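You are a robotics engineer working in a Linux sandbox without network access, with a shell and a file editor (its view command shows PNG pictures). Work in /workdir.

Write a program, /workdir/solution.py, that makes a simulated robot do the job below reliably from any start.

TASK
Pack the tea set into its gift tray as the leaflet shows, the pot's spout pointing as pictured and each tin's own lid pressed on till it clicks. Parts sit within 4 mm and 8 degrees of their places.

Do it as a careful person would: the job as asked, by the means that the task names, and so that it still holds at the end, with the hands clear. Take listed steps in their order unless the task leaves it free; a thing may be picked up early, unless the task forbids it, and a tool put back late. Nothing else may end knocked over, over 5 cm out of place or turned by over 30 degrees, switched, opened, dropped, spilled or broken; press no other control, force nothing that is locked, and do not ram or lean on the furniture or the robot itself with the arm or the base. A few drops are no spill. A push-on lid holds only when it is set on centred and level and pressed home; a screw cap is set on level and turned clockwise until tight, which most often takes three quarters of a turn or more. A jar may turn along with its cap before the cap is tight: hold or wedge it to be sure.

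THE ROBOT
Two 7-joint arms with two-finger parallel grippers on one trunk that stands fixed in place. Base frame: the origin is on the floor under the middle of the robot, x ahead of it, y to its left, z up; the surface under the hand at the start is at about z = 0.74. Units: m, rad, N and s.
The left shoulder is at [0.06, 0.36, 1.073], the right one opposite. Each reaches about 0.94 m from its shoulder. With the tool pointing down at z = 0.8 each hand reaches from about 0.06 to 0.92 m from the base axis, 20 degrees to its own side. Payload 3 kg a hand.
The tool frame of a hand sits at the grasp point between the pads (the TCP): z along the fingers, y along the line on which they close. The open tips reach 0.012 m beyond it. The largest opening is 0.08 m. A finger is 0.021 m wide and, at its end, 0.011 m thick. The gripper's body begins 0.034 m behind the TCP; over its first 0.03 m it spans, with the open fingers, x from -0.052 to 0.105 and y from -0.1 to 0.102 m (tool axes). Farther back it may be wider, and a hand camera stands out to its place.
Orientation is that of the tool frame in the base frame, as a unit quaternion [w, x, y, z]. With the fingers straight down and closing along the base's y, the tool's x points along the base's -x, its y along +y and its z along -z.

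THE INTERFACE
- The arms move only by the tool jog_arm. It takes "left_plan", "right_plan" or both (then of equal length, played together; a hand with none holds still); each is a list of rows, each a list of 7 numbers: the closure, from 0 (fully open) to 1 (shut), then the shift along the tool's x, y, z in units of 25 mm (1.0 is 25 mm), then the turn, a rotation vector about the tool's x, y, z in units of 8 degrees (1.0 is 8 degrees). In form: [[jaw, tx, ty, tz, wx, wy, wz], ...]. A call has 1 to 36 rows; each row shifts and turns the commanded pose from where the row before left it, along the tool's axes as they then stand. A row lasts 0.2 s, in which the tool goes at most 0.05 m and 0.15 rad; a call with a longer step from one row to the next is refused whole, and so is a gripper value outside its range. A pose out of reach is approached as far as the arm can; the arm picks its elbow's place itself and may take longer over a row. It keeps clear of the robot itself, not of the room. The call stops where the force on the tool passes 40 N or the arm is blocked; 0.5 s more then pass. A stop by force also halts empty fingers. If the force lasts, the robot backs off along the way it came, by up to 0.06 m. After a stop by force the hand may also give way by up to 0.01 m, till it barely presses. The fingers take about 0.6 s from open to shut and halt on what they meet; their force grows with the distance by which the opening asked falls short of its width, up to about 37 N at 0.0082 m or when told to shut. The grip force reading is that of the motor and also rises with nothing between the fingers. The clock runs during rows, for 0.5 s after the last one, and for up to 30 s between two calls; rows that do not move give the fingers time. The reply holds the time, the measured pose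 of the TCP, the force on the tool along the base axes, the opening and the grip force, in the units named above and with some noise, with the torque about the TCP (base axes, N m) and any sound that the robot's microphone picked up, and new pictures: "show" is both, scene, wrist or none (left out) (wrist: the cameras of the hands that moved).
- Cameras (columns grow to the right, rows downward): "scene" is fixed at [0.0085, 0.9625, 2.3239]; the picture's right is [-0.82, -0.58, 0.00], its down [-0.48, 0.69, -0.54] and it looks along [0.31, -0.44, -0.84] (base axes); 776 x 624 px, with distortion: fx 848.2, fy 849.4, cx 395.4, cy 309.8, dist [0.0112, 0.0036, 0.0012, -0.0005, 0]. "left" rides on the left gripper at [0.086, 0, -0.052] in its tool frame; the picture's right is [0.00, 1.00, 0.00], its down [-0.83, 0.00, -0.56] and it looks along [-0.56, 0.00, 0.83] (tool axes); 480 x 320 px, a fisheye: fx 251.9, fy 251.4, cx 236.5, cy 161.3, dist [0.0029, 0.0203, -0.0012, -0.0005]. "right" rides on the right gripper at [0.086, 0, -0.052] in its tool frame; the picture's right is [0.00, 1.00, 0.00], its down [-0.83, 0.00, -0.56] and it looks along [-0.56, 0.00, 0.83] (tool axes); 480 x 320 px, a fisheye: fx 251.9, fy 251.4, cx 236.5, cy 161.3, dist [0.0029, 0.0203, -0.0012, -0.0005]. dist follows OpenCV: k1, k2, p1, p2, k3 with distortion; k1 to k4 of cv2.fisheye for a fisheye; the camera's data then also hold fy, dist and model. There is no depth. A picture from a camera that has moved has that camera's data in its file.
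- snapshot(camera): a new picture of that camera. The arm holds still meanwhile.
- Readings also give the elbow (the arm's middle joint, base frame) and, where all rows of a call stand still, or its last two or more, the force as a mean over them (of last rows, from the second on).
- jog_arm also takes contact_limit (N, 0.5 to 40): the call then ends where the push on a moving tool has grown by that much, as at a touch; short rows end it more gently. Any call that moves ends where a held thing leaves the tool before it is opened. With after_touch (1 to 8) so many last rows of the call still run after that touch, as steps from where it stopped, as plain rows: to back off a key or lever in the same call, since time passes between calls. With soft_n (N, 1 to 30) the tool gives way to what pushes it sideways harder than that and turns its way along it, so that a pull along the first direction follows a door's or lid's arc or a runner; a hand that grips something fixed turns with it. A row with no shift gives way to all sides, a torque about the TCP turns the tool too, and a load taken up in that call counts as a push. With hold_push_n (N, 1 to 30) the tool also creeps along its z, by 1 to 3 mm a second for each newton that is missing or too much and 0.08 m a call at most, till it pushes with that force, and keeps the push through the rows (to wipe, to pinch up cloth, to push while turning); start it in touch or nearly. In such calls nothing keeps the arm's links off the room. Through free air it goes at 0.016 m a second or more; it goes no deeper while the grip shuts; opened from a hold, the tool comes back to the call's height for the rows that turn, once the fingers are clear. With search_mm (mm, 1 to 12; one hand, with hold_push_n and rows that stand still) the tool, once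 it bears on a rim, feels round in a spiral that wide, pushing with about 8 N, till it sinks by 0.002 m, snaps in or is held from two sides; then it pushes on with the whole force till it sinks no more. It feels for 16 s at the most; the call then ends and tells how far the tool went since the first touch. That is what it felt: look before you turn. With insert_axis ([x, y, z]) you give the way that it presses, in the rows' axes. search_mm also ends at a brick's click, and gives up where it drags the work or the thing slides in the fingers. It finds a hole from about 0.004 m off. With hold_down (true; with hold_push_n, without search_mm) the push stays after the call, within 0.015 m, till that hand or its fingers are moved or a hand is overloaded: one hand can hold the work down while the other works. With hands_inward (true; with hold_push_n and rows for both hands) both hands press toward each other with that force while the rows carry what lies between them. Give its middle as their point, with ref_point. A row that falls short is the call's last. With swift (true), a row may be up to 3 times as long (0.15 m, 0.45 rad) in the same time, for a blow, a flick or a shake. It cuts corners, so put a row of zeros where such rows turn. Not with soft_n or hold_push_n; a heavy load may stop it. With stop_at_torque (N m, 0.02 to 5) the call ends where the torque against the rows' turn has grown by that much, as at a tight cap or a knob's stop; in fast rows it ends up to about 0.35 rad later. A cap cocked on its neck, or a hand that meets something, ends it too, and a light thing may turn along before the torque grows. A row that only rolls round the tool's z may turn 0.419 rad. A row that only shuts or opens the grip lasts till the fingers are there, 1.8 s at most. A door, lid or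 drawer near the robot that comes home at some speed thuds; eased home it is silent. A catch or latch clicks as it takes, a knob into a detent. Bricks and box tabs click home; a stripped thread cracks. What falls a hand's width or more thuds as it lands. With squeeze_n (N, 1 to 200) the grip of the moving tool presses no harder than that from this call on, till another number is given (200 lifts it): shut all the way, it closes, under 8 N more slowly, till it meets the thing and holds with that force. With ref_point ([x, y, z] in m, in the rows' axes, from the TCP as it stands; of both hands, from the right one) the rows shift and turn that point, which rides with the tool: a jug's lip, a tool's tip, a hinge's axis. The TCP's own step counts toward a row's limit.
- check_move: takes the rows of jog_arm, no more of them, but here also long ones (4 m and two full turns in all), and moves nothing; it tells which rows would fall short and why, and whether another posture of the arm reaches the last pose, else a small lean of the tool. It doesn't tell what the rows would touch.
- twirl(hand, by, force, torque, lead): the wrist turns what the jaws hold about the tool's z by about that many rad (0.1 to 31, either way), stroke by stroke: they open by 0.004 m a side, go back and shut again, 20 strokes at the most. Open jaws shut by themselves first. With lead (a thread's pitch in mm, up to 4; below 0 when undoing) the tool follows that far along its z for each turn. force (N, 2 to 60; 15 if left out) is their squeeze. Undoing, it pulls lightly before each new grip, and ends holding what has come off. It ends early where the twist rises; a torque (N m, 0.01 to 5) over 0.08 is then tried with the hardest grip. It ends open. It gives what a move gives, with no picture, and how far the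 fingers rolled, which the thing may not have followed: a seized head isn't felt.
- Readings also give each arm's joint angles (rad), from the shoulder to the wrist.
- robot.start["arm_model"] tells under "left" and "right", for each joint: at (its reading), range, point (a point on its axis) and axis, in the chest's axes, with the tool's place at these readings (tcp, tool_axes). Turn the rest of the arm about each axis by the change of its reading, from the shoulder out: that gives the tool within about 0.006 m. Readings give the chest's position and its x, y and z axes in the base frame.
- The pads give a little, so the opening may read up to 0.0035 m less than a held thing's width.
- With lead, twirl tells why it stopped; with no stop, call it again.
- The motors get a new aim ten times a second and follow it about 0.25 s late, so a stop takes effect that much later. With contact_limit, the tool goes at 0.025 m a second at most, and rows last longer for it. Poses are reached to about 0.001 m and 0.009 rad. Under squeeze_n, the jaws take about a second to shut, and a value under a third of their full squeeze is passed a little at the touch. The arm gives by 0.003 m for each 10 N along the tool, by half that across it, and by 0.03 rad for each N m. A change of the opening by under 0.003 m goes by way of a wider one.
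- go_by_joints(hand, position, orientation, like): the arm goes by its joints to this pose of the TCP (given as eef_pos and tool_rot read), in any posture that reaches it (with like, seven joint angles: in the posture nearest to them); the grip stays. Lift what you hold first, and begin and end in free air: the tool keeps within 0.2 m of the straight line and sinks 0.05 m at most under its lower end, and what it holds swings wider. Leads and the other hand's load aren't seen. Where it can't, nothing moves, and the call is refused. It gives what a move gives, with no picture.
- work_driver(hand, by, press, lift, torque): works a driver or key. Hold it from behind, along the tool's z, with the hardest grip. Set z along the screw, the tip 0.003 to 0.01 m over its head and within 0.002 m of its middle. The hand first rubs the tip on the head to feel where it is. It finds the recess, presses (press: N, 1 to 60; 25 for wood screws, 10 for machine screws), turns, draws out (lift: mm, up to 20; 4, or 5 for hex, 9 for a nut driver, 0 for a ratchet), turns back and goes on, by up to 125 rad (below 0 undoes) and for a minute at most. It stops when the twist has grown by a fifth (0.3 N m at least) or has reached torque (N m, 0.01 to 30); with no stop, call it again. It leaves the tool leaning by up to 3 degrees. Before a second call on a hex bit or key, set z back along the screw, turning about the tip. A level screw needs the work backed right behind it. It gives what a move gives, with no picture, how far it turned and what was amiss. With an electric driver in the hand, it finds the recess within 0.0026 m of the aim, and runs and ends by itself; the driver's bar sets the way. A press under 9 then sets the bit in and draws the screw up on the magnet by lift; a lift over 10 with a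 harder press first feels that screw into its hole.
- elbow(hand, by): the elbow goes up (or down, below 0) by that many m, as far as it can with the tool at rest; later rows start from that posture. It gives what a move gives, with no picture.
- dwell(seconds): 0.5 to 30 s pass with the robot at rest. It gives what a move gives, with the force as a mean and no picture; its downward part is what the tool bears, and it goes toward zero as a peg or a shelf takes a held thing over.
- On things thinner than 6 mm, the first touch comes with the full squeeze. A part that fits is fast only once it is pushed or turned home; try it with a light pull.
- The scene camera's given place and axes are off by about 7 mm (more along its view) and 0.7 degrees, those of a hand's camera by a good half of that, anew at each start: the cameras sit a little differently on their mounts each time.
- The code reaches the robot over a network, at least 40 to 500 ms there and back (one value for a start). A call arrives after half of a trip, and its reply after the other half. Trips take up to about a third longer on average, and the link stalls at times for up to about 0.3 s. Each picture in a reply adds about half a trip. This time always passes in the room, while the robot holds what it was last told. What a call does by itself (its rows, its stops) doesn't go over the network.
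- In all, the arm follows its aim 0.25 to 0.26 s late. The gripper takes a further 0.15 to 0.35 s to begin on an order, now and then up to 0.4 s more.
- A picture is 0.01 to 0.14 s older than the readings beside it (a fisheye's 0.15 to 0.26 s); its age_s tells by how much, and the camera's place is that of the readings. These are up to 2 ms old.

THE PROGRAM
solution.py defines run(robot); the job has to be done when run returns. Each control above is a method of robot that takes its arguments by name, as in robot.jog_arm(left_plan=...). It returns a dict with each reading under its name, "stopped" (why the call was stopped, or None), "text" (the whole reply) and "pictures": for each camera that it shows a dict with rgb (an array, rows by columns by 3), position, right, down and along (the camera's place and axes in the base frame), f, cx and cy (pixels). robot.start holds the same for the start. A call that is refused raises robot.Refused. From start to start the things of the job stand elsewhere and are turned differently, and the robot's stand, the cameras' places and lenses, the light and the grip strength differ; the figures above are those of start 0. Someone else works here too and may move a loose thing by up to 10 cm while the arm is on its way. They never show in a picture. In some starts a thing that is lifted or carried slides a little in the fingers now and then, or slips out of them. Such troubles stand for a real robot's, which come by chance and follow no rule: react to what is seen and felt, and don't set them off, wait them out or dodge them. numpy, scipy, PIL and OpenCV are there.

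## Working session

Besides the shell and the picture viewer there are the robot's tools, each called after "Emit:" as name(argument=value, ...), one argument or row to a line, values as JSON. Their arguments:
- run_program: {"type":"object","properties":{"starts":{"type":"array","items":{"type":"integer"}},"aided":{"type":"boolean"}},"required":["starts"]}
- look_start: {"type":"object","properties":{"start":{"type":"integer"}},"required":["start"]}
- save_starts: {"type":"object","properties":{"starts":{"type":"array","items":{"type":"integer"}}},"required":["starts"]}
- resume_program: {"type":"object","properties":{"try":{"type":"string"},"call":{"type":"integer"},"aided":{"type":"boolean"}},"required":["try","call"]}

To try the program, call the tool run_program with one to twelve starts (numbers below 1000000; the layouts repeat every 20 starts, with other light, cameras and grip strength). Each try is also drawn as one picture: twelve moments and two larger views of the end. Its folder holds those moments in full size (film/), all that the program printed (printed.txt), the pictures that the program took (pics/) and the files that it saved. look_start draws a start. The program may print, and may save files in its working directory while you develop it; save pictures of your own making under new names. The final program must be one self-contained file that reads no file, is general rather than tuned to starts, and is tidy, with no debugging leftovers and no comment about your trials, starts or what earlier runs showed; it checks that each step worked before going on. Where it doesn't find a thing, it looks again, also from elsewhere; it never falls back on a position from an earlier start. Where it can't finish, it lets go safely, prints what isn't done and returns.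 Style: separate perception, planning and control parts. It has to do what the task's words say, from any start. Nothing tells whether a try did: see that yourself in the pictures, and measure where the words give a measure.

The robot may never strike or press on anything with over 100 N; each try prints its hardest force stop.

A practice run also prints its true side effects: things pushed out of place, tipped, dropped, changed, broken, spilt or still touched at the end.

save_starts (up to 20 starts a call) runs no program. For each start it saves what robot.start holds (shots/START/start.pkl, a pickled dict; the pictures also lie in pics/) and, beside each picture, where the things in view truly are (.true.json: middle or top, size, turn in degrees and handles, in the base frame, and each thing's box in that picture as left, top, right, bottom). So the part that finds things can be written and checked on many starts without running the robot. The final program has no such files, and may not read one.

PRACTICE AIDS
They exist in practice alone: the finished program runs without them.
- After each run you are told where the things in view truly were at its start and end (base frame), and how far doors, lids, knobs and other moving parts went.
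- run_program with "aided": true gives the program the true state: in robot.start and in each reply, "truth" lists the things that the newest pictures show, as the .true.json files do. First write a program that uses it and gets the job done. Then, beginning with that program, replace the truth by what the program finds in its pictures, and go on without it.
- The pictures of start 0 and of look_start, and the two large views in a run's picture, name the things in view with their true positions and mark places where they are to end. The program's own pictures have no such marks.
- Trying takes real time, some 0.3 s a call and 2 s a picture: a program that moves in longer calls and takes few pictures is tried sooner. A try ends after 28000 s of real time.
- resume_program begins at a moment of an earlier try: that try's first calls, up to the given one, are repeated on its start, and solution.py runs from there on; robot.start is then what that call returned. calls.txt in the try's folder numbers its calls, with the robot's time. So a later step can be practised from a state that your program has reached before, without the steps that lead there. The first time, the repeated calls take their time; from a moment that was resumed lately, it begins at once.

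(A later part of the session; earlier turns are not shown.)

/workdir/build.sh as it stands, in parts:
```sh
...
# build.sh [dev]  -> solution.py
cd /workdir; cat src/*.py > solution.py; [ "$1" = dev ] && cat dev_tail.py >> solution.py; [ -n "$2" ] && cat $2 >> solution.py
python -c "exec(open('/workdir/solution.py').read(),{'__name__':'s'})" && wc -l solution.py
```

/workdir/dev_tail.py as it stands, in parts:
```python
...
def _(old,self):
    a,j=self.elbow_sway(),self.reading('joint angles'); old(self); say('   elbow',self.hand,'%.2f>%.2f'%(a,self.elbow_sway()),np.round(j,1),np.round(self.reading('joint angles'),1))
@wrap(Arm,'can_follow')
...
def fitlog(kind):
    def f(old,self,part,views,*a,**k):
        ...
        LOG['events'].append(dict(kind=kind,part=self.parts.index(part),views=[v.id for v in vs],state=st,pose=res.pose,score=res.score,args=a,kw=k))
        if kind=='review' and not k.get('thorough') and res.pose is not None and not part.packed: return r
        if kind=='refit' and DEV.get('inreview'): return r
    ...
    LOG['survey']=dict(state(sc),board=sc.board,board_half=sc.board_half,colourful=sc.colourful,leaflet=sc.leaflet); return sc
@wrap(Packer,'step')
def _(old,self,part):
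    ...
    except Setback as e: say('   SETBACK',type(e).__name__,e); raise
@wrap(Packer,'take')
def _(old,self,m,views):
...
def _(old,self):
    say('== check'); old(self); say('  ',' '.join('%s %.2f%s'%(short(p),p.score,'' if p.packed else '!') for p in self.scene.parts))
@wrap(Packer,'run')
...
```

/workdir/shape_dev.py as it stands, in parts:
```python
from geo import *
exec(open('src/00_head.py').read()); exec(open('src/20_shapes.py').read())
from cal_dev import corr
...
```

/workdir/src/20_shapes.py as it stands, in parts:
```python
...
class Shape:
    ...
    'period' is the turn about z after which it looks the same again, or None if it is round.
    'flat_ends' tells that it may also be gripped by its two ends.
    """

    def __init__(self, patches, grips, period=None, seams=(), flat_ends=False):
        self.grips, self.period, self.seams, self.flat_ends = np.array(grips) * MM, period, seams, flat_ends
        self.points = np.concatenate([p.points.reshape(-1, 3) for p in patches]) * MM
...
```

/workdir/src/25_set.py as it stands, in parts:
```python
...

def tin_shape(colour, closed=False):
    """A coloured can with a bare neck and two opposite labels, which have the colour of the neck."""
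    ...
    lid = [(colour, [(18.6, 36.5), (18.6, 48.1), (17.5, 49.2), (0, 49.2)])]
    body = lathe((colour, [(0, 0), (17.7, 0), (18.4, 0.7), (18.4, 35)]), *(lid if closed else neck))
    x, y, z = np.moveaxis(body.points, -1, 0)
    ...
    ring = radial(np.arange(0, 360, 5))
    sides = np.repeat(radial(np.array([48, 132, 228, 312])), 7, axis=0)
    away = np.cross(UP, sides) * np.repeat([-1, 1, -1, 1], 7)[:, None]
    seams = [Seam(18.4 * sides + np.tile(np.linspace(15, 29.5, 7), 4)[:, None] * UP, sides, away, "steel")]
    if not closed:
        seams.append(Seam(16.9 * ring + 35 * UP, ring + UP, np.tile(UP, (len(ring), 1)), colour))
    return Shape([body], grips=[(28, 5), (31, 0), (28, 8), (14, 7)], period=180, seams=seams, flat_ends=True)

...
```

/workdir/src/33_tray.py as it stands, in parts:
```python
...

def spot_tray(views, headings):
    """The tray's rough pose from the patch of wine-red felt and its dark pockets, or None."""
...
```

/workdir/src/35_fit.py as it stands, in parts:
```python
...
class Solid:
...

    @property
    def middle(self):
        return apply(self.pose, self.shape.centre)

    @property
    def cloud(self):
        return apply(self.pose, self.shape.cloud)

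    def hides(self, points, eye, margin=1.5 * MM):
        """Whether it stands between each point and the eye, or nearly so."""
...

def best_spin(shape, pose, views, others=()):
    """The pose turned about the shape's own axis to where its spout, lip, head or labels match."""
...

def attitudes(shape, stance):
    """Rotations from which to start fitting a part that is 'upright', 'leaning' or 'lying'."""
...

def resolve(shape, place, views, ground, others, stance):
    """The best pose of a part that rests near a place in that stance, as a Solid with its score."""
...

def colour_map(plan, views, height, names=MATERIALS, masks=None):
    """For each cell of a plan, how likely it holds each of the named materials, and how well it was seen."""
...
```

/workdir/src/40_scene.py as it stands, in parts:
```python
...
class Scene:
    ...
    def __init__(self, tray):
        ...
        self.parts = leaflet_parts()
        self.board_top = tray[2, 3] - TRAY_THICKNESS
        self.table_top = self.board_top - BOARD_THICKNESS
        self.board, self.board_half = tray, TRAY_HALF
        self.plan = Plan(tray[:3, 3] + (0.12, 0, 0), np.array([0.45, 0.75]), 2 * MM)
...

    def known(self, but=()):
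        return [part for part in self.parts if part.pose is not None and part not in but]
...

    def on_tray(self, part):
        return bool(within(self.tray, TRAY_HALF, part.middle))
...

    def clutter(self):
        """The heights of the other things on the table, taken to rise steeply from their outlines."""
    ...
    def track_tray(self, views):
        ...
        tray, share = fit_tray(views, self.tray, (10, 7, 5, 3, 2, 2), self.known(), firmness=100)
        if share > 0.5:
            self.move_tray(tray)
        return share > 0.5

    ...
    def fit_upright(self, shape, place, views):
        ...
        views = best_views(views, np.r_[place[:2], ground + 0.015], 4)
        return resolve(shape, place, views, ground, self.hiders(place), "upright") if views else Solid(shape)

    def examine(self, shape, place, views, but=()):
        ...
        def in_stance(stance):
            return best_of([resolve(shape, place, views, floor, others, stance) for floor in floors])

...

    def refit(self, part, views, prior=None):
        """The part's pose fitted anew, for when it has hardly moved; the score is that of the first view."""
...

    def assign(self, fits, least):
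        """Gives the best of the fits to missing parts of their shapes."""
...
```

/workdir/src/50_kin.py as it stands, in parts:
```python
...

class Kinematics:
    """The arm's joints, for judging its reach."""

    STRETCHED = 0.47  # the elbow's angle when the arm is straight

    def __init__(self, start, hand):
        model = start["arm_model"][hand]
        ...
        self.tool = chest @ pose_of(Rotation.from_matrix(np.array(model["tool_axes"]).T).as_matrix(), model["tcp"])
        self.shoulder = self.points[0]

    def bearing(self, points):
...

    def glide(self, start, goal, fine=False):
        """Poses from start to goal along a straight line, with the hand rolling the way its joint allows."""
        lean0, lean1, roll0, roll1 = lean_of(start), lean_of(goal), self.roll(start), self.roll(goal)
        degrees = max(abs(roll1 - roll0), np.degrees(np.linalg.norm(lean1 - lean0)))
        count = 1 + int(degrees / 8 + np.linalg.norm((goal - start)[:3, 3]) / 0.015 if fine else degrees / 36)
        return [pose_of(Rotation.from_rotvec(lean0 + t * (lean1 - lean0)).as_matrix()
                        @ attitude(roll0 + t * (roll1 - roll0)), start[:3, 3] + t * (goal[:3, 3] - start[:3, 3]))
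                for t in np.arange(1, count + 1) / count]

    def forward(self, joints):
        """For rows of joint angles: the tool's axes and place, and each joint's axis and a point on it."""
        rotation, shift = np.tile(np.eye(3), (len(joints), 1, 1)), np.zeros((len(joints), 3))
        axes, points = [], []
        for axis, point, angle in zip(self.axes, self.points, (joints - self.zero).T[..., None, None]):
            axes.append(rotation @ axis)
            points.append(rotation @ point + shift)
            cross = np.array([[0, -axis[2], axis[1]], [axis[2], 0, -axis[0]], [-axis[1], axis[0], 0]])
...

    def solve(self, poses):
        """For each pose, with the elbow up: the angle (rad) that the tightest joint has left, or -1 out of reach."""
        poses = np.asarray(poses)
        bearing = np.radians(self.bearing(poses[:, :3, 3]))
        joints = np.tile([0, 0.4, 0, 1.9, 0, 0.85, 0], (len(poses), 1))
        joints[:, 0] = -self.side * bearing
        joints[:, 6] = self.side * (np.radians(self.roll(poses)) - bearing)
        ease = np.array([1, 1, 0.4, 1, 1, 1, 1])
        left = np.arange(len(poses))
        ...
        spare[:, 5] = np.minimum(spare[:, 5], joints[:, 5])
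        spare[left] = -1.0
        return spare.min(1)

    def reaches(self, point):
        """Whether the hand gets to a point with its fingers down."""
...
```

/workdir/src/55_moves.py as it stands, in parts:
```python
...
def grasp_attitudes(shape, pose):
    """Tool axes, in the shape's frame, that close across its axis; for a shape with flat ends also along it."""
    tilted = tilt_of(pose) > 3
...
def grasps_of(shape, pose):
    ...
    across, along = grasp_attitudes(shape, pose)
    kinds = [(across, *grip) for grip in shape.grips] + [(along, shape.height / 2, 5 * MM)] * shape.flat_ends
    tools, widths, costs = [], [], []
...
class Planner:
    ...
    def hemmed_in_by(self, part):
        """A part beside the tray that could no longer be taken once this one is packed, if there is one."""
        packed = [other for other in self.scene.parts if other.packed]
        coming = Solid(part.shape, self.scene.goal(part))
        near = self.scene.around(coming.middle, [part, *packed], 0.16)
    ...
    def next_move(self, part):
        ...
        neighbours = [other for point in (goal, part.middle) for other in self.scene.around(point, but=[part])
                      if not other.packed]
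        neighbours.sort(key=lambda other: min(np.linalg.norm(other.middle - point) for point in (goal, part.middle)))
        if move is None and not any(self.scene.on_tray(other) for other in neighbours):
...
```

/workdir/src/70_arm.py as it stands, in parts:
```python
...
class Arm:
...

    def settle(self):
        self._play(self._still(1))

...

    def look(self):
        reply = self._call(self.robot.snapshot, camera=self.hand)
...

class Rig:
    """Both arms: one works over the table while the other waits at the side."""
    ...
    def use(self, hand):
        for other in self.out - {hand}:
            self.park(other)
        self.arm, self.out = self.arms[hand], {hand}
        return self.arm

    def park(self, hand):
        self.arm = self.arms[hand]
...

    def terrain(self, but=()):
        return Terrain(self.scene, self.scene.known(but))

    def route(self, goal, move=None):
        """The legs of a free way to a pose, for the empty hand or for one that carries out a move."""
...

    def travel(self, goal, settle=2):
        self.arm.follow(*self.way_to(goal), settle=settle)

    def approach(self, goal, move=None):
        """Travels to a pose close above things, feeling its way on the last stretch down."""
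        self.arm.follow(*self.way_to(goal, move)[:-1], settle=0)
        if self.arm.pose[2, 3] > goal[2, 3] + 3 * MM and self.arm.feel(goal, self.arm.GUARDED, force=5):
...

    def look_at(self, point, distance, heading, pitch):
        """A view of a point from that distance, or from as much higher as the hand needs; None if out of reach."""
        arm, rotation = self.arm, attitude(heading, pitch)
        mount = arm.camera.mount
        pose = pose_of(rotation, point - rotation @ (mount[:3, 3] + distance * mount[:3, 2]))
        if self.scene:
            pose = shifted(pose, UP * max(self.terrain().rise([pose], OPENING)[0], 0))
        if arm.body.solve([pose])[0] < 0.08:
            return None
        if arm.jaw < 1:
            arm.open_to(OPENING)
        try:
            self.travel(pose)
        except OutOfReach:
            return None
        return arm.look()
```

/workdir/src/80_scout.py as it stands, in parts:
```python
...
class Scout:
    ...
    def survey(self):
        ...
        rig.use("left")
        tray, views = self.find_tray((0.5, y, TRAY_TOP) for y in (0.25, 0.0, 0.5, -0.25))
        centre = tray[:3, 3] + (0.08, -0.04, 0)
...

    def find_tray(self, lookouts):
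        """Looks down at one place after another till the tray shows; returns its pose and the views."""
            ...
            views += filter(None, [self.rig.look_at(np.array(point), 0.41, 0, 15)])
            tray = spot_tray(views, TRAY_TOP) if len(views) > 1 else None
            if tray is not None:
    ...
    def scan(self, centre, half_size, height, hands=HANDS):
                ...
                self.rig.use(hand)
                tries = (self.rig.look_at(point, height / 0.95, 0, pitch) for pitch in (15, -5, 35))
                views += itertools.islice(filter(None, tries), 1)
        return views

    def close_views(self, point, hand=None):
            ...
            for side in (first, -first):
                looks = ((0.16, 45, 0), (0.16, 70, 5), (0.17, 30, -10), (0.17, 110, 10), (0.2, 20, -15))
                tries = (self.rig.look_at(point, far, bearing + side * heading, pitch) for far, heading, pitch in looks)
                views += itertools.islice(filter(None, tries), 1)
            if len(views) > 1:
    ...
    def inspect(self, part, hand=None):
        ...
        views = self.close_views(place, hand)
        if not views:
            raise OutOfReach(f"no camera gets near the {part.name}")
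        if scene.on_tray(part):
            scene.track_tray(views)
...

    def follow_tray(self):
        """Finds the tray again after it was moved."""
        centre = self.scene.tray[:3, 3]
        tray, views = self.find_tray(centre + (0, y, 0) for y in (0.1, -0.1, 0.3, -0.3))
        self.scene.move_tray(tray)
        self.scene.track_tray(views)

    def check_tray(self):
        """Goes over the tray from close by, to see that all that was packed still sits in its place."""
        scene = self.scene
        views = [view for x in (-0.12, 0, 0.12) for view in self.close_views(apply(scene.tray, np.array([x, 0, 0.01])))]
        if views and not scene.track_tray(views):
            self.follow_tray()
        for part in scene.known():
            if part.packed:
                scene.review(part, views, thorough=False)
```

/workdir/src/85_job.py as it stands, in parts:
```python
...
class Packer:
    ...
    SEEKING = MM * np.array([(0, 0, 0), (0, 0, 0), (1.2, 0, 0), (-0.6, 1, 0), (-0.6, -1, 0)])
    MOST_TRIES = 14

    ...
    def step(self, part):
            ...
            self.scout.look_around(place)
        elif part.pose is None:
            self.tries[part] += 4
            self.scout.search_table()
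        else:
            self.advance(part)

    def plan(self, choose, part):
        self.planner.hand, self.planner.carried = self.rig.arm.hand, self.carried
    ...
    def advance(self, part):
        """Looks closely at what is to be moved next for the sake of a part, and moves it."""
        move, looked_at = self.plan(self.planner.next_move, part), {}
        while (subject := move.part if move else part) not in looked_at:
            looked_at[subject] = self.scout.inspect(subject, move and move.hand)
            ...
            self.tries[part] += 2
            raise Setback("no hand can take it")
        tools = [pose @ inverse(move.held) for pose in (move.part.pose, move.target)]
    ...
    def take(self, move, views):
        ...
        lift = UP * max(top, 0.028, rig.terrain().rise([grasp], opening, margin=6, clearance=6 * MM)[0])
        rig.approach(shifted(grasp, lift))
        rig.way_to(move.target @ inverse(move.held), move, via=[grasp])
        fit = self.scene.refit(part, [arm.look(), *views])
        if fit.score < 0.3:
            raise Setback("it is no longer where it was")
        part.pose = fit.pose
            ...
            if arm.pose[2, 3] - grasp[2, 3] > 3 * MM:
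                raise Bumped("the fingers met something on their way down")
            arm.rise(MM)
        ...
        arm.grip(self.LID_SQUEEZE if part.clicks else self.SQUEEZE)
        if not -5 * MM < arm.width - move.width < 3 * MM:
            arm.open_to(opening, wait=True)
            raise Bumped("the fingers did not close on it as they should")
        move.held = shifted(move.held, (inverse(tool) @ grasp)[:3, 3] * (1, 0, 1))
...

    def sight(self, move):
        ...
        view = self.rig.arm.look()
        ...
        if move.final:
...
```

```bash
cd /workdir; python - <<'E'
from ed import *
# ---- labels
sub('src/20_shapes.py',"""    'flat_ends' tells that it may also be gripped by its two ends.
""","""    'is_tin' tells that it bears labels, and that it may also be gripped by its two ends.
""")
sub('src/20_shapes.py','seams=(), flat_ends=False','seams=(), is_tin=False')
sub('src/20_shapes.py','self.seams, self.flat_ends = np.array(grips) * MM, period, seams, flat_ends','self.seams, self.is_tin = np.array(grips) * MM, period, seams, is_tin')
sub('src/25_set.py','flat_ends=True','is_tin=True')
sub('src/55_moves.py','shape.flat_ends','shape.is_tin')
sub('src/55_moves.py','for a shape with flat ends also along it','and those that close along it')
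sub('src/55_moves.py','across its axis; and those','across its axis, and those')
sub('src/25_set.py','''def tin_shape(colour, closed=False):''','''TIN_RADIUS, LABEL_SPAN = 18.4, 41  # mm, and degrees to either side of the tin's y axis


def tin_shape(colour, closed=False):''')
sub('src/25_set.py','(17.7, 0), (18.4, 0.7), (18.4, 35)]','(17.7, 0), (TIN_RADIUS, 0.7), (TIN_RADIUS, 35)]')
sub('src/25_set.py','radial(np.array([48, 132, 228, 312]))','radial(np.array([90, 90, 270, 270]) + LABEL_SPAN * np.array([-1, 1, -1, 1]))')
sub('src/25_set.py','Seam(18.4 * sides','Seam(TIN_RADIUS * sides')
between('src/35_fit.py','def best_spin(','def attitudes(','''def label_spin(pose, views, others):
    """By how many degrees a tin's pale labels are turned from where the pose has them, and how clearly they show."""
    ring = radial(np.arange(360))
    points = apply(pose, MM * (TIN_RADIUS * ring + np.arange(17, 29, 2)[:, None, None] * UP))
    rising, filling = np.zeros(360), np.zeros(360)
    for view in views:
        pixels = view.project(points)
        facing = (unit(view.eye - points) @ pose[:3, :3] * ring).sum(-1)
        seen = view.sees(pixels) & ~hidden(points.reshape(-1, 3), view.eye, others).reshape(facing.shape)
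        weight = ndimage.minimum_filter1d(np.interp(facing, (0.15, 0.45), (0, 1)) * seen, 10, mode="wrap")
        pale = ndimage.uniform_filter1d(sample(view.balanced, pixels).min(-1), 8, mode="wrap")
        palest = ndimage.maximum_filter1d(pale, 32, mode="wrap") + 0.1
        rising += (weight * (np.roll(pale, -4, 1) - np.roll(pale, 4, 1)) / palest).mean(0)
        filling += (weight * (pale - np.average(pale, weights=weight + 1e-9)) / palest).mean(0)
    rising, filling = (values[:180] + values[180:] for values in (rising, filling))
    edges = np.roll(rising, LABEL_SPAN - 90) - np.roll(rising, -LABEL_SPAN - 90)
    best = np.argmax(edges + np.roll(ndimage.uniform_filter1d(filling, 2 * LABEL_SPAN, mode="wrap"), 90))
    return wrapped(best, 180), max(edges[best], 0)


def with_labels(shape, pose, views, others):
    """The pose of a tin drawn towards the spin that its labels show; any other shape's pose as it is."""
    degrees, clarity = label_spin(pose, views, others) if shape.is_tin else (0, 0)
    return spun(pose, degrees * np.interp(clarity, (0.1, 0.5), (0, 1)))


def likely_spins(shape, pose, views, others):
    """The pose turned about the shape's own axis to where its labels, or its spout, lip or head, may be."""
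    def scores(start, angles):
        return np.array([agreement(shape, spun(start, angle), views[:2], others) for angle in angles])

    if shape.is_tin:
        return [spun(pose, label_spin(pose, views, others)[0])]
    coarse, fine = np.arange(0, 360, 12), np.arange(-7.5, 8, 3)
    merits = scores(pose, coarse)
    merits *= merits == ndimage.maximum_filter1d(merits, 3, mode="wrap")
    first, second = coarse[np.argsort(-merits)[:2]]
    starts = [spun(pose, angle) for angle in {first, second, (first + 180) % 360}]
    return [spun(start, fine[scores(start, fine).argmax()]) for start in starts]


''')
between('src/35_fit.py','def resolve(','def colour_map(','''def resolve(shape, place, views, floor, stance, others, footing):
    """The best pose of a part that rests near a place in that stance, as a Solid with its score."""
    def fitted(pose, reaches, spin=60):
        prior = spread((30, 30, 4), 0.1 if stance == "upright" else 30, 60) + spread(1e3, 1e3, spin, pose[:3, :3])
        pose = fit_shape(shape, pose, views, reaches, prior, others)
        return Solid(shape, pose, agreement(shape, pose, views, others) * footing(apply(pose, shape.cloud)))

    trials = []
    for rotation in attitudes(shape, stance):
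        middle = np.r_[place[:2], floor - ((shape.cloud - shape.centre) @ rotation[2]).min()]
        trials.append(slide(shape, placed(shape, rotation, middle), views[:3]))
    trials.sort(key=lambda trial: -trial[1])
    fits = [fitted(pose, (6, 4, 3, 2)) for pose, merit in trials[:1 if stance == "upright" else 9] if merit > 0.12]
    fits = sorted((fit for fit in fits if fit.score > 0.15), key=lambda fit: -fit.score)[:2]
    if shape.period and not shape.long:
        poses = [pose for fit in fits for pose in likely_spins(shape, fit.pose, views, others)]
        fits = [fitted(pose, (3, 2, 2, 1.5), spin=0.7) for pose in poses]
    else:
        fits = [fitted(fit.pose, (3, 2, 2, 1.5, 1.5)) for fit in fits]
    return best_of([Solid(shape), *fits])


''')
# ---- scene
S='src/40_scene.py'
sub(S,'''        self.board_top = tray[2, 3] - TRAY_THICKNESS
        self.table_top = self.board_top - BOARD_THICKNESS
''','')
sub(S,'''    def known(self, but=()):''','''    @property
    def board_top(self):
        return self.tray[2, 3] - TRAY_THICKNESS

    @property
    def table_top(self):
        return self.board_top - BOARD_THICKNESS

    def known(self, but=()):''')
sub(S,'''    def on_tray(self, part):''','''    def astray(self, part):
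        """Whether a part is neither packed nor nearly in its place."""
        return not part.packed and np.linalg.norm((self.goal(part) - part.pose)[:3, 3]) > 6 * MM

    def on_tray(self, part):''')
sub(S,'''    def clutter(self):''','''    def footing(self, cloud):
        """A factor that falls from 1 as points sink deeper into the ground than anything could."""
        lowest = np.min([self.ground(cloud + 6 * MM * side) for side in radial(np.arange(0, 360, 90))], axis=0)
        sunk = lowest - POCKET_DEPTH * within(self.tray, TRAY_HALF, cloud) - cloud[:, 2]
        return np.interp(sunk.max(), (3.5 * MM, 8 * MM), (1, 0.5))

    def stand(self, part):
        """Takes a part that is about upright on a floor to stand exactly so; tells whether it is."""
        floor = min(self.floors(part.middle, but=[part]), key=lambda floor: abs(floor - part.pose[2, 3]))
        standing = tilt_of(part.pose) < 4 and abs(floor - part.pose[2, 3]) < 3 * MM
        if standing:
            part.pose = pose_of(swing(part.pose[:3, 2], UP) @ part.pose[:3, :3], (*part.middle[:2], floor))
        return standing

    def clutter(self):''')
sub(S,'''        if share > 0.5:
            self.move_tray(tray)
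        return share > 0.5''','''        if share > 0.45:
            self.move_tray(tray)
        return share > 0.45''')
sub(S,'''        return resolve(shape, place, views, ground, self.hiders(place), "upright") if views else Solid(shape)''',
'''        if not views:
            return Solid(shape)
        return resolve(shape, place, views, ground, "upright", self.hiders(place), self.footing)''')
sub(S,'resolve(shape, place, views, floor, others, stance) for floor','resolve(shape, place, views, floor, stance, others, self.footing) for floor')
between(S,'    def refit(','    def assign(','''    def refit(self, part, views, prior):
        """The part's pose fitted anew, for when it has hardly moved; the score is that of the first view."""
        others = self.hiders(part.middle, but=[part])
        pose = fit_shape(part.shape, part.pose, views, (4, 3, 2, 1.5, 1.5), prior, others)
        pose = with_labels(part.shape, pose, views, others)
        return Solid(part.shape, pose, agreement(part.shape, pose, views[:1], others))

    def refit_at_rest(self, part, views, shift):
        """The same for a part whose stance is known, and whose place is to within about that shift (mm)."""
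        if self.stand(part):
            return self.refit(part, views, spread((shift, shift, 0.1), 0.1, 0.7))
        return self.refit(part, views, spread(shift, 5, 0.7, part.pose[:3, :3]))

    def review(self, part, views, thorough):
        """Updates a part's pose from close views, or forgets it if they show that it has gone."""
        views = best_views(views, part.middle, 3)
        if len(views) < 2 and not thorough:
            return
        fits = [self.refit(part, views, spread(5, 0.1 if tilt_of(part.pose) < 3 else 5, 0.7, part.pose[:3, :3]))]
        fits[0].score = agreement(part.shape, fits[0].pose, views, self.hiders(part.middle, but=[part]))
        if thorough or fits[0].score < self.LIKELY:
            fits.append(self.examine(part.shape, part.middle, views, but=[part]))
        best = best_of(fits)
        part.pose, part.score = best.pose if best.score > 0.8 * self.LIKELY else None, best.score
        if part.packed and (part.pose is None or not self.seated(part)):
            self.unpack(part)

    def fit_held(self, part, view):
        """The pose of a part in the fingers, where it may have slid or swung since it was gripped."""
        fits, others = [], self.around(part.middle, but=[part])
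        for reaches, shift, tilt, trust in (((3, 2, 1.5, 1.5), (1.5, 0.7, 0.7), (0.5, 1), 1.0),
                                            ((8, 6, 4, 3, 2, 1.5), (8, 1, 8), (3, 20), 0.85)):
            prior = spread(shift, tilt, 0.7, view.tool[:3, :3])
            pose = fit_shape(part.shape, part.pose, [view], reaches, prior, others)
            fits.append(Solid(part.shape, pose, trust * agreement(part.shape, pose, [view], others)))
        best = best_of(fits)
        best.pose = with_labels(part.shape, best.pose, [view], others)
        return best

''')
E
cat > a14.py <<'E'
from rl import *
D=pickle.load(open('cache/labels.pkl','rb')); RR={}; S=[]
for name,k,ids,t in D:
    R=RR.get(name) or RR.setdefault(name,Run(name)); e=R.events[k]; sc=R.scene(e['state']); p=sc.parts[e['part']]; p.pose=pose=e['pose']
    if t.get('tilt',0)>3: continue
    a,q=label_spin(pose,[R.view(i) for i in ids],sc.hiders(p.middle,[p])); err=wrapped(heading_of(pose[:3,0])+a-t['yaw'],180); S.append((err,q))
    if abs(err)>3.5: print(name,k,e['kind'],p.name,len(ids),'err %.0f q %.2f'%(err,q))
S=np.array(S); print(np.percentile(abs(S[:,0]),[50,90,100]),np.percentile(S[:,1],[0,10,50,90]))
E
python a14.py
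```

```text
011_start3 99 refit red tin 1 err 5 q 0.37
011_start8 132 refit green tin 1 err 4 q 0.15
[0.93 2.29 4.74] [0.15 0.2  0.38 1.23]
```

```bash
cd /workdir; python - <<'E'
from ed import *
K='src/50_kin.py'
sub(K,'''class Kinematics:''','''def wrist_of(poses):
    return poses[..., :3, 3] - 0.21 * poses[..., :3, 2]


class Kinematics:''')
sub(K,'''    STRETCHED = 0.47  # the elbow's angle when the arm is straight
''','''    STRETCHED = 0.47  # the elbow's angle when the arm is straight
    KEEP_OFF = 0.31  # the least distance of the wrist from the column under either shoulder
''')
sub(K,'''        self.shoulder = self.points[0]
''','''        self.shoulder, self.other_shoulder = self.points[0], self.points[0] * (1, -1, 1)
        self.rest = pose_of(attitude(30 * self.side), self.shoulder + (0.26, 0.34 * self.side, 0.03))
''')
between(K,'    def glide(','    def forward(','''    def glide(self, start, goal, fine=False):
        """Poses from start to goal, straight but for skirting the shoulders, rolling the way the last joint allows."""
        lean0, lean1, roll0, roll1 = lean_of(start), lean_of(goal), self.roll(start), self.roll(goal)
        degrees = max(abs(roll1 - roll0), np.degrees(np.linalg.norm(lean1 - lean0)))
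        distance = np.linalg.norm((goal - start)[:3, 3])
        count = 1 + int(degrees / 8 + distance / 0.015 if fine else max(degrees / 36, distance / 0.18))
        poses = np.array([pose_of(Rotation.from_rotvec(lean0 + t * (lean1 - lean0)).as_matrix()
                                  @ attitude(roll0 + t * (roll1 - roll0)), start[:3, 3] + t * (goal - start)[:3, 3])
                          for t in np.arange(1, count + 1) / count])
        for shoulder in (self.shoulder, self.other_shoulder):
            away = (wrist_of(poses[:-1]) - shoulder) * (1, 1, 0)
            lacking = self.KEEP_OFF + 0.025 - np.linalg.norm(away, axis=1, keepdims=True)
            poses[:-1, :3, 3] += unit(away) * np.clip(lacking, 0, None) * (distance > 0.1)
        return list(poses)

''')
sub(K,'''    def solve(self, poses):''','''    def plain_posture(self, poses):
        """Rough joint angles for poses, with the elbow up and in line with the hand."""
        bearing = np.radians(self.bearing(poses[:, :3, 3]))
        joints = np.tile([0, 0.4, 0, 1.9, 0, 0.85, 0], (len(poses), 1))
        joints[:, 0] = -self.side * bearing
        joints[:, 6] = self.side * (np.radians(self.roll(poses)) - bearing)
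        return joints

    def solve(self, poses):''')
sub(K,'''        bearing = np.radians(self.bearing(poses[:, :3, 3]))
        joints = np.tile([0, 0.4, 0, 1.9, 0, 0.85, 0], (len(poses), 1))
        joints[:, 0] = -self.side * bearing
        joints[:, 6] = self.side * (np.radians(self.roll(poses)) - bearing)
        ease = np''','''        joints = self.plain_posture(poses)
        ease = np''')
sub(K,'''        spare[left] = -1.0
        return spare.min(1)
''','''        spare[left] = -1.0
        room = np.linalg.norm((wrist_of(poses) - self.other_shoulder)[:, :2], axis=1) - self.KEEP_OFF
        return np.minimum(spare.min(1), 3 * room)
''')
A='src/70_arm.py'
sub(A,'''    def look(self):''','''    def twisted(self):
        """Whether the upper arm has turned over, as it may when it passes through the upright."""
        return abs(self.reading("joint angles")[2]) > 1.3

    def untwist(self):
        """Goes by the joints to the resting pose, in the plain posture."""
        rest = self.body.rest
        x, y, z, w = Rotation.from_matrix(rest[:3, :3]).as_quat().tolist()
        self._call(self.robot.go_by_joints, hand=self.hand, position=rest[:3, 3].tolist(), orientation=[w, x, y, z],
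                   like=self.body.plain_posture(rest[None])[0].tolist())

    def look(self):''')
between(A,'    def park(self','    def terrain(','''    def park(self, hand, move=None):
        """Takes a hand to its resting pose at the side, and the arm to its plain posture."""
        arm = self.arm = self.arms[hand]
        try:
            arm.follow(*self.route(arm.body.rest, move), settle=0)
        except OutOfReach:
            if arm.pose[2, 3] < arm.body.rest[2, 3] - 0.08:
                raise
            arm.untwist()
        if arm.twisted():
            arm.untwist()

''')
between(A,'    def route(self, goal','    def travel(','''    def route(self, goal, move=None, start=None):
        """The legs of a free way to a pose, for the empty hand or for one that carries out a move."""
        arm = self.arm
        start = arm.pose if start is None else start
        if self.scene is None:
            return [(arm.body.glide(start, goal), arm.FAST)]
        load = apply(move.held, move.part.shape.cloud[:300]) if move else None
        up, across, down = self.terrain([move.part] if move else []).route(arm.body, start, goal, arm.width, load)
        return [(up, arm.CAREFUL), (across, arm.LADEN if move else arm.FAST), (down, arm.CAREFUL)]

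    def way_to(self, goal, move=None, onward=()):
        """A route that the arm is known to be able to follow, and to follow on from through some further poses."""
        arm = self.arm
        if arm.elbow_sway() > 0.1:
            arm.raise_elbow()
        for last_try in (not arm.twisted(), True):
            legs = self.route(goal, move)
            if arm.can_follow([*poses_of(legs), *onward]):
                return legs
            if last_try:
                raise OutOfReach(f"the {arm.hand} hand has no way to {goal[:3, 3].round(2)}")
            self.park(arm.hand, move)

''')
sub(A,'''        for other in self.out - {hand}:
            self.park(other)
''','''        for other in self.out - {hand}:
            self.park(other)
''')
sub(A,'''class Rig:''','''def poses_of(legs):
    return [pose for path, _ in legs for pose in path]


class Rig:''')
sub(A,'''    def travel(self, goal, settle=2):
        self.arm.follow(*self.way_to(goal), settle=settle)

    def approach(self, goal, move=None):''','''    def approach(self, goal, move=None, onward=()):''')
sub(A,'self.way_to(goal, move)[:-1]','self.way_to(goal, move, onward)[:-1]')
between(A,'    def look_at(',None,'''    def look_at(self, point, distance, heading, pitch):
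        """A view of a point, with the hand as much higher or as much more aslant as it needs; None if out of reach."""
        arm, mount = self.arm, self.arm.camera.mount
        rotation = attitude(heading, pitch)
        pose = pose_of(rotation, point - rotation @ (mount[:3, 3] + distance * mount[:3, 2]))
        sideways = radial(arm.body.bearing(point) + 90)
        poses = np.array([nudged(pose, np.r_[0, 0, 0, np.radians(lean) * sideways], point)
                          for lean in (0, 10, -10, 20, -20, 30, -30, 40)])
        if self.scene:
            poses[:, 2, 3] += np.maximum(self.terrain().rise(poses, OPENING), 0)
        if arm.jaw < 1:
            arm.open_to(OPENING)
        for pose in poses[arm.body.solve(poses) > 0.08][:2]:
            with suppress(OutOfReach):
                arm.follow(*self.way_to(pose))
                return arm.look()
        return None
''')
C='src/80_scout.py'
sub(C,'self.find_tray((0.5, y, TRAY_TOP) for y in (0.25, 0.0, 0.5, -0.25))','self.find_tray([(0.5, y, TRAY_TOP) for y in (0.25, 0.0, 0.5, -0.25)], range(0, 360, 3))')
sub(C,'def find_tray(self, lookouts):','def find_tray(self, lookouts, headings):')
sub(C,'spot_tray(views, TRAY_TOP)','spot_tray(views, headings)')
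sub(C,'''                tries = (self.rig.look_at(point, height / 0.95, 0, pitch) for pitch in (15, -5, 35))
                views += itertools.islice(filter(None, tries), 1)
''','''                views += filter(None, [self.rig.look_at(point, height / 0.95, 0, 15)])
''')
sub(C,'''                looks = ((0.16, 45, 0), (0.16, 70, 5), (0.17, 30, -10), (0.17, 110, 10), (0.2, 20, -15))
                tries = (self.rig.look_at(point, far, bearing + side * heading, pitch) for far, heading, pitch in looks)
''','''                tries = (self.rig.look_at(point, 0.16, bearing + side * heading, 0) for heading in (45, 90, 20))
''')
between(C,'    def follow_tray(',None,'''    def follow_tray(self):
        """Finds the tray again after it was moved."""
        old = self.scene.tray
        lookouts = [old[:3, 3] + (0, y, 0) for y in (0.1, -0.1, 0.3, -0.3)]
        tray, views = self.find_tray(lookouts, heading_of(old[:3, 0]) + np.arange(-90, 90, 3))
        self.scene.move_tray(shifted(tray, (old - tray)[2, 3] * UP))
        self.scene.track_tray(views)

    def check_tray(self):
        """Goes over the tray from close by, to see that all that was packed still sits in its place."""
        scene = self.scene
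        for x in (0.12, 0, -0.12):
            views = self.close_views(apply(scene.tray, np.array([x, 0, 0.01])))
            if views and not scene.track_tray(views):
                self.follow_tray()
            for part in scene.known():
                if part.packed and abs(apply(inverse(scene.tray), part.middle)[0] - x) < 0.06:
                    scene.review(part, views, thorough=False)
''')
M='src/55_moves.py'
sub(M,'''                      if not other.packed]
        neighbours.sort''','''                      if self.scene.astray(other)]
        neighbours.sort''')
sub(M,'''        packed = [other for other in self.scene.parts if other.packed]
''','''        packed = [other for other in self.scene.known(but=[part]) if not self.scene.astray(other)]
''')
E
grep -n "def use" -A6 src/70_arm.py
```

```text
175:    def use(self, hand):
176-        for other in self.out - {hand}:
177-            self.park(other)
178-        self.arm, self.out = self.arms[hand], {hand}
179-        return self.arm
180-
181-    def park(self, hand, move=None):
```

```bash
cd /workdir; python - <<'E'
from ed import *
J='src/85_job.py'
between(J,'    MOST_TRIES = 14','    def plan(self','''    MOST_TRIES, ROUNDS = 10, 4

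    def __init__(self, robot):
        self.rig = Rig(robot)
        self.scout = Scout(self.rig)
        self.scene = self.planner = None
        self.tries = Counter()
        self.carried = None  # the move whose part is in the hand
        self.upset = None  # a place around which things may have been knocked

    def run(self):
        """Packs all that it can, checks the tray, and goes round again for whatever is amiss."""
        self.scene = self.scout.survey()
        self.planner = Planner(self.scene, {hand: arm.body for hand, arm in self.rig.arms.items()})
        for _ in range(self.ROUNDS):
            self.tries.clear()
            while part := self.next_part():
                self.tries[part] += 1
                if not self.attempt(self.advance, part):
                    self.clear_up()
            if self.attempt(self.scout.check_tray) and all(part.packed for part in self.scene.parts):
                return

    def next_part(self):
        return next((part for part in self.scene.parts if not part.packed and self.tries[part] < self.MOST_TRIES
                     and (part.base is None or part.base.packed)), None)

    def attempt(self, action, *arguments):
        """Runs an action and backs off if it meets with a setback; tells whether it went well."""
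        try:
            action(*arguments)
        except Setback as setback:
            print(f"Setback: {setback}")
            self.back_off(setback)
            return False
        return True

    def empty_hand(self):
        for release in (self.set_aside, self.set_aside, self.set_aside, self.lower_and_release):
            if self.carried:
                self.attempt(release)

    def clear_up(self):
        """Empties the hand, and looks at what may have been knocked."""
        self.empty_hand()
        if self.upset is not None:
            place, self.upset = self.upset, None
            self.attempt(self.scout.look_around, place)

''')
sub(J,'''        move, looked_at = self.plan(self.planner.next_move, part), {}
''','''        if part.pose is None:
            self.tries[part] += 4
            self.scout.search_table()
        if part.pose is None:
            raise Setback(f"the {part.name} is nowhere to be seen")
        move, looked_at = self.plan(self.planner.next_move, part), {}
''')
sub(J,'raise Setback("no hand can take it")','raise Setback(f"no hand can take the {part.name}")')
sub(J,'''        rig.approach(shifted(grasp, lift))
        rig.way_to(move.target @ inverse(move.held), move, via=[grasp])
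        fit = self.scene.refit(part, [arm.look(), *views])
''','''        onward = [grasp, *poses_of(rig.route(move.target @ inverse(move.held), move, start=grasp))]
        rig.approach(shifted(grasp, lift), onward=onward)
        fit = self.scene.refit_at_rest(part, [arm.look(), *views], 5)
''')
sub(J,'raise Setback("it is no longer where it was")','raise Setback(f"the {part.name} is no longer where it was")')
sub(J,'raise Bumped("the fingers met something on their way down")','raise Bumped(f"the fingers met something on their way down to the {part.name}")')
sub(J,'if not -5 * MM < arm.width - move.width < 3 * MM:','if not 0.7 * move.width - MM < arm.width < move.width + 3 * MM:')
sub(J,'raise Bumped("the fingers did not close on it as they should")','raise Bumped(f"the fingers did not close on the {part.name} as they should")')
sub(J,'''    def sight(self, move):''','''    def check_hold(self):
        if not self.holding():
            raise Slipped(f"the {self.carried.part.name} has left the fingers")

    def sight(self, move):''')
sub(J,'''        if not self.holding():
            raise Slipped("it has left the fingers")
        part.pose = view''','''        self.check_hold()
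        part.pose = view''')
sub(J,'''            if not self.holding():
                raise Slipped("it has left the fingers")
''','''            self.check_hold()
''')
sub(J,'raise Setback("it cannot be made out in the fingers")','raise Setback(f"the {part.name} cannot be made out in the fingers")')
sub(J,'''                fit = scene.refit(part.base, [view], spread((2, 2, 0.3), 0.1, 0.7))
                if fit.score > 0.25:''','''                fit = scene.refit_at_rest(part.base, [view], 2)
                if fit.score > 0.2:''')
sub(J,'raise Setback("it does not go down into its place")','raise Setback(f"the {move.part.name} does not go down into its place")')
between(J,'    def back_off(','    def set_aside(','''    def back_off(self, setback):
        """Takes the hand up from where a step failed, and notes what has to be looked at again."""
        arm = self.rig.arm
        if isinstance(setback, (Slipped, Bumped)):
            self.upset = arm.pose[:3, 3]
        with suppress(Setback):
            if arm.pose[2, 3] < self.scene.board_top + 0.12:
                arm.rise(0.04)
        with suppress(Setback):
            arm.settle(3)
        if self.carried and not self.holding():
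            self.carried.part.pose, self.carried, self.upset = None, None, arm.pose[:3, 3]
        if isinstance(setback, TrayMoved):
            with suppress(Setback):
                self.scout.follow_tray()

''')
sub(J,'''        for release in (self.set_aside, self.lower_and_release):
            with suppress(Setback):
                if self.carried and self.holding():
                    release()
''','''        self.empty_hand()
''')
sub('src/70_arm.py','''    def settle(self):
        self._play(self._still(1))''','''    def settle(self, rows=1):
        self._play(self._still(rows))''')
D='dev_tail.py'
between(D,"@wrap(Packer,'step')","@wrap(Packer,'take')",'''@wrap(Packer,'attempt')
def _(old,self,f,*a):
    say('==',f.__name__ if f.__name__!='<lambda>' else 'check' if not a else '',*[short(p) if isinstance(p,Part) else np.round(p,2) for p in a]); return old(self,f,*a)
@wrap(Packer,'back_off')
def _(old,self,e):
    say('   SETBACK',type(e).__name__,e); return old(self,e)
@wrap(Arm,'untwist')
def _(old,self):
    j=self.reading('joint angles'); old(self); say('   untwist',self.hand,np.round(j,1),np.round(self.reading('joint angles'),1))
''')
sub(D,"say('== check'); old(self);","old(self);")
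sub(D,"        if kind=='review' and not k.get('thorough') and res.pose is not None and not part.packed: return r","        if kind=='review' and not k.get('thorough') and res.pose is not None and not st['packed'][self.parts.index(part)]: return r")
E
./build.sh dev; timeout 550 python t7.py 3 9 12 16 15 8
```

```text
2459 solution.py
3 11s pot:r(54>0) blackT:r(10>10) L-redT:r[g7/3] L-greenT:r[g7/4] L-blackT:r[g5/4] scoop:r[g7/4] cup1(gree:l(10>10) cup2(whit:l(20>20) cup5(whit:l(30>30)
9 12s pot:r(10>10) ~scoop:l(10>10)t0>0 ~greenT:r(43>-38)t93>12 blackT:r(30>30) L-redT:r(10>10)[g7/4] L-greenT:r(10>10)[g7/4] L-blackT:l[g7/4] scoop:l[g7/4] cup1(gree:l(10>10) cup2(whit:l(20>20) cup5(whit:l(-10>-10)
12 10s pot:r(20>20) ~scoop:rt0>0 blackT:r(-33>55) L-redT:l[g7/4] L-greenT:l[g7/3] L-blackT:l[g7/3] scoop:l[g7/4] cup1(gree:l(-10>-10) cup5(whit:l(30>30)
16 14s pot:r(22>-5) ~scoop:r(-10>-10)t0>0 redT:r(10>10) ~greenT:r(-31>60)t91>0 blackT:l(-10>-10) L-redT:l[g7/4] L-greenT:r(20>20)[g7/4] L-blackT:r(-21>0)[g5/3] scoop:l[g7/4] cup1(gree:l(10>10) cup3(blue:l(30>30)
15 16s ~greenT:r(52>-35)t87>0 L-redT:r(10>10)[g7/4] L-greenT:r[g7/4] L-blackT:r[g7/3] scoop:l[g7/4]
8 13s ~scoop:r(30>30)t0>0 L-redT:r[g7/4] L-greenT:r(-10>-10)[g7/4] L-blackT:r[g7/4] scoop:r[g7/4]
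```

```bash
cd /workdir; cat > t10.py <<'E'
from rl import *
import types
bad=0
for s in (3,9,12,16,15,8,11):
    tray,b,bh,c,l,P,start=pickle.load(open(f'cache/plan{s}.pkl','rb')); sc=Scene(tray); sc.board,sc.board_half,sc.colourful,sc.leaflet=b,bh,c,l
    for p,a in zip(sc.parts,P): p.pose=a
    R=Run('011_start3'); rig=Rig.__new__(Rig); rig.scene=sc; rig.out={'left'}; rig.arms={}
    for h in HANDS:
        a=types.SimpleNamespace(hand=h,body=Kinematics(start,h),camera=R.cams[h],jaw=0,width=.08,FAST=1,CAREFUL=1,LADEN=1); a.pose=a.body.rest
        a.open_to=lambda w:None; a.elbow_sway=lambda:0; a.twisted=lambda:False
        def can(path,a=a):
            sp=a.body.solve(path); a.worst=sp.min(); return sp.min()>-0.02
        def follow(*legs,settle=0,a=a): a.pose=legs[-1][0][-1]
        a.can_follow,a.follow=can,follow; a.look=lambda a=a:(a.hand[0],round(180-tilt_of(a.pose)),round(float(a.pose[2,3]),2),round(float(a.worst),2))
        rig.arms[h]=a
    rig.arm=rig.arms['left']; sct=Scout(rig); sct.scene=sc
    for p in sc.known():
        v=sct.close_views(p.middle)
        if len(v)!=2 or max(x[1] for x in v)>15 or max(x[2] for x in v)>.88: print(s,short(p),p.middle[:2],v)
    for pl in (sc.tray[:3,3]+(0.08,-.04,0),):
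        v=sct.scan(pl,(.23,.55),.27); print(s,'scan',len(v),[x[1] for x in v]); v=sct.scan(pl,(.3,.65),.21); print(s,'search',len(v),[x[1] for x in v])
E
python t10.py; python -m pyflakes solution.py 2>&1 | head
```

```text
3 cup2(whi [0.32 0.33] [('l', 20, 0.85, 0.18), ('l', 20, 0.85, 0.18)]
3 cup5(whi [0.27 0.44] [('l', 20, 0.85, 0.08), ('l', 30, 0.84, 0.08)]
3 scan 12 [15, 15, 15, 15, 15, 15, 15, 15, 15, 15, 15, 15]
3 search 27 [15, 25, 25, 15, 15, 15, 15, 15, 15, 15, 15, 15, 15, 15, 15, 15, 25, 25, 15, 15, 15, 15, 15, 15, 15, 15, 15]
9 blackT [ 0.27 -0.28] [('r', 20, 0.85, 0.08), ('r', 30, 0.85, 0.08)]
9 cup2(whi [0.33 0.36] [('l', 20, 0.85, 0.21), ('l', 20, 0.85, 0.21)]
9 scan 12 [15, 15, 15, 15, 15, 15, 15, 15, 15, 15, 15, 15]
9 search 27 [15, 25, 25, 15, 15, 15, 15, 15, 15, 15, 15, 15, 15, 15, 15, 15, 25, 25, 15, 15, 15, 15, 15, 15, 15, 15, 15]
12 cup5(whi [0.27 0.42] [('l', 30, 0.84, 0.23), ('l', 30, 0.84, 0.22)]
12 scan 12 [15, 15, 15, 15, 15, 15, 15, 15, 15, 15, 15, 15]
12 search 27 [24, 25, 24, 15, 15, 15, 15, 15, 15, 15, 15, 15, 15, 15, 15, 24, 25, 24, 15, 15, 15, 15, 15, 15, 15, 15, 15]
16 L-greenT [ 0.27 -0.19] [('r', 20, 0.84, 0.22), ('r', 20, 0.84, 0.21)]
16 cup3(blu [0.28 0.35] [('l', 30, 0.84, 0.15), ('l', 30, 0.84, 0.24)]
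16 scan 12 [15, 15, 15, 15, 15, 15, 15, 15, 15, 15, 15, 15]
16 search 27 [15, 25, 25, 15, 15, 15, 15, 15, 15, 15, 15, 15, 15, 15, 15, 15, 25, 25, 15, 15, 15, 15, 15, 15, 15, 15, 15]
15 scan 12 [15, 15, 15, 15, 15, 15, 15, 15, 15, 15, 15, 15]
15 search 27 [15, 15, 15, 15, 15, 15, 15, 15, 15, 15, 6, 5, 5, 6, 9, 15, 15, 15, 15, 15, 15, 15, 15, 6, 5, 5, 6]
8 scan 12 [15, 15, 15, 15, 15, 7, 15, 15, 15, 15, 15, 15]
8 search 27 [15, 15, 15, 15, 15, 15, 15, 15, 15, 15, 7, 5, 5, 6, 17, 15, 15, 15, 15, 15, 15, 15, 15, 7, 5, 5, 6]
11 cup4(blu [0.32 0.45] [('l', 20, 0.85, 0.21), ('l', 20, 0.85, 0.22)]
11 scan 12 [15, 15, 15, 15, 15, 15, 15, 15, 15, 15, 15, 15]
11 search 27 [24, 25, 15, 15, 15, 15, 15, 15, 15, 15, 15, 15, 15, 15, 9, 24, 25, 15, 15, 15, 15, 15, 15, 15, 15, 15, 15]
python3.13: No module named pyflakes
```

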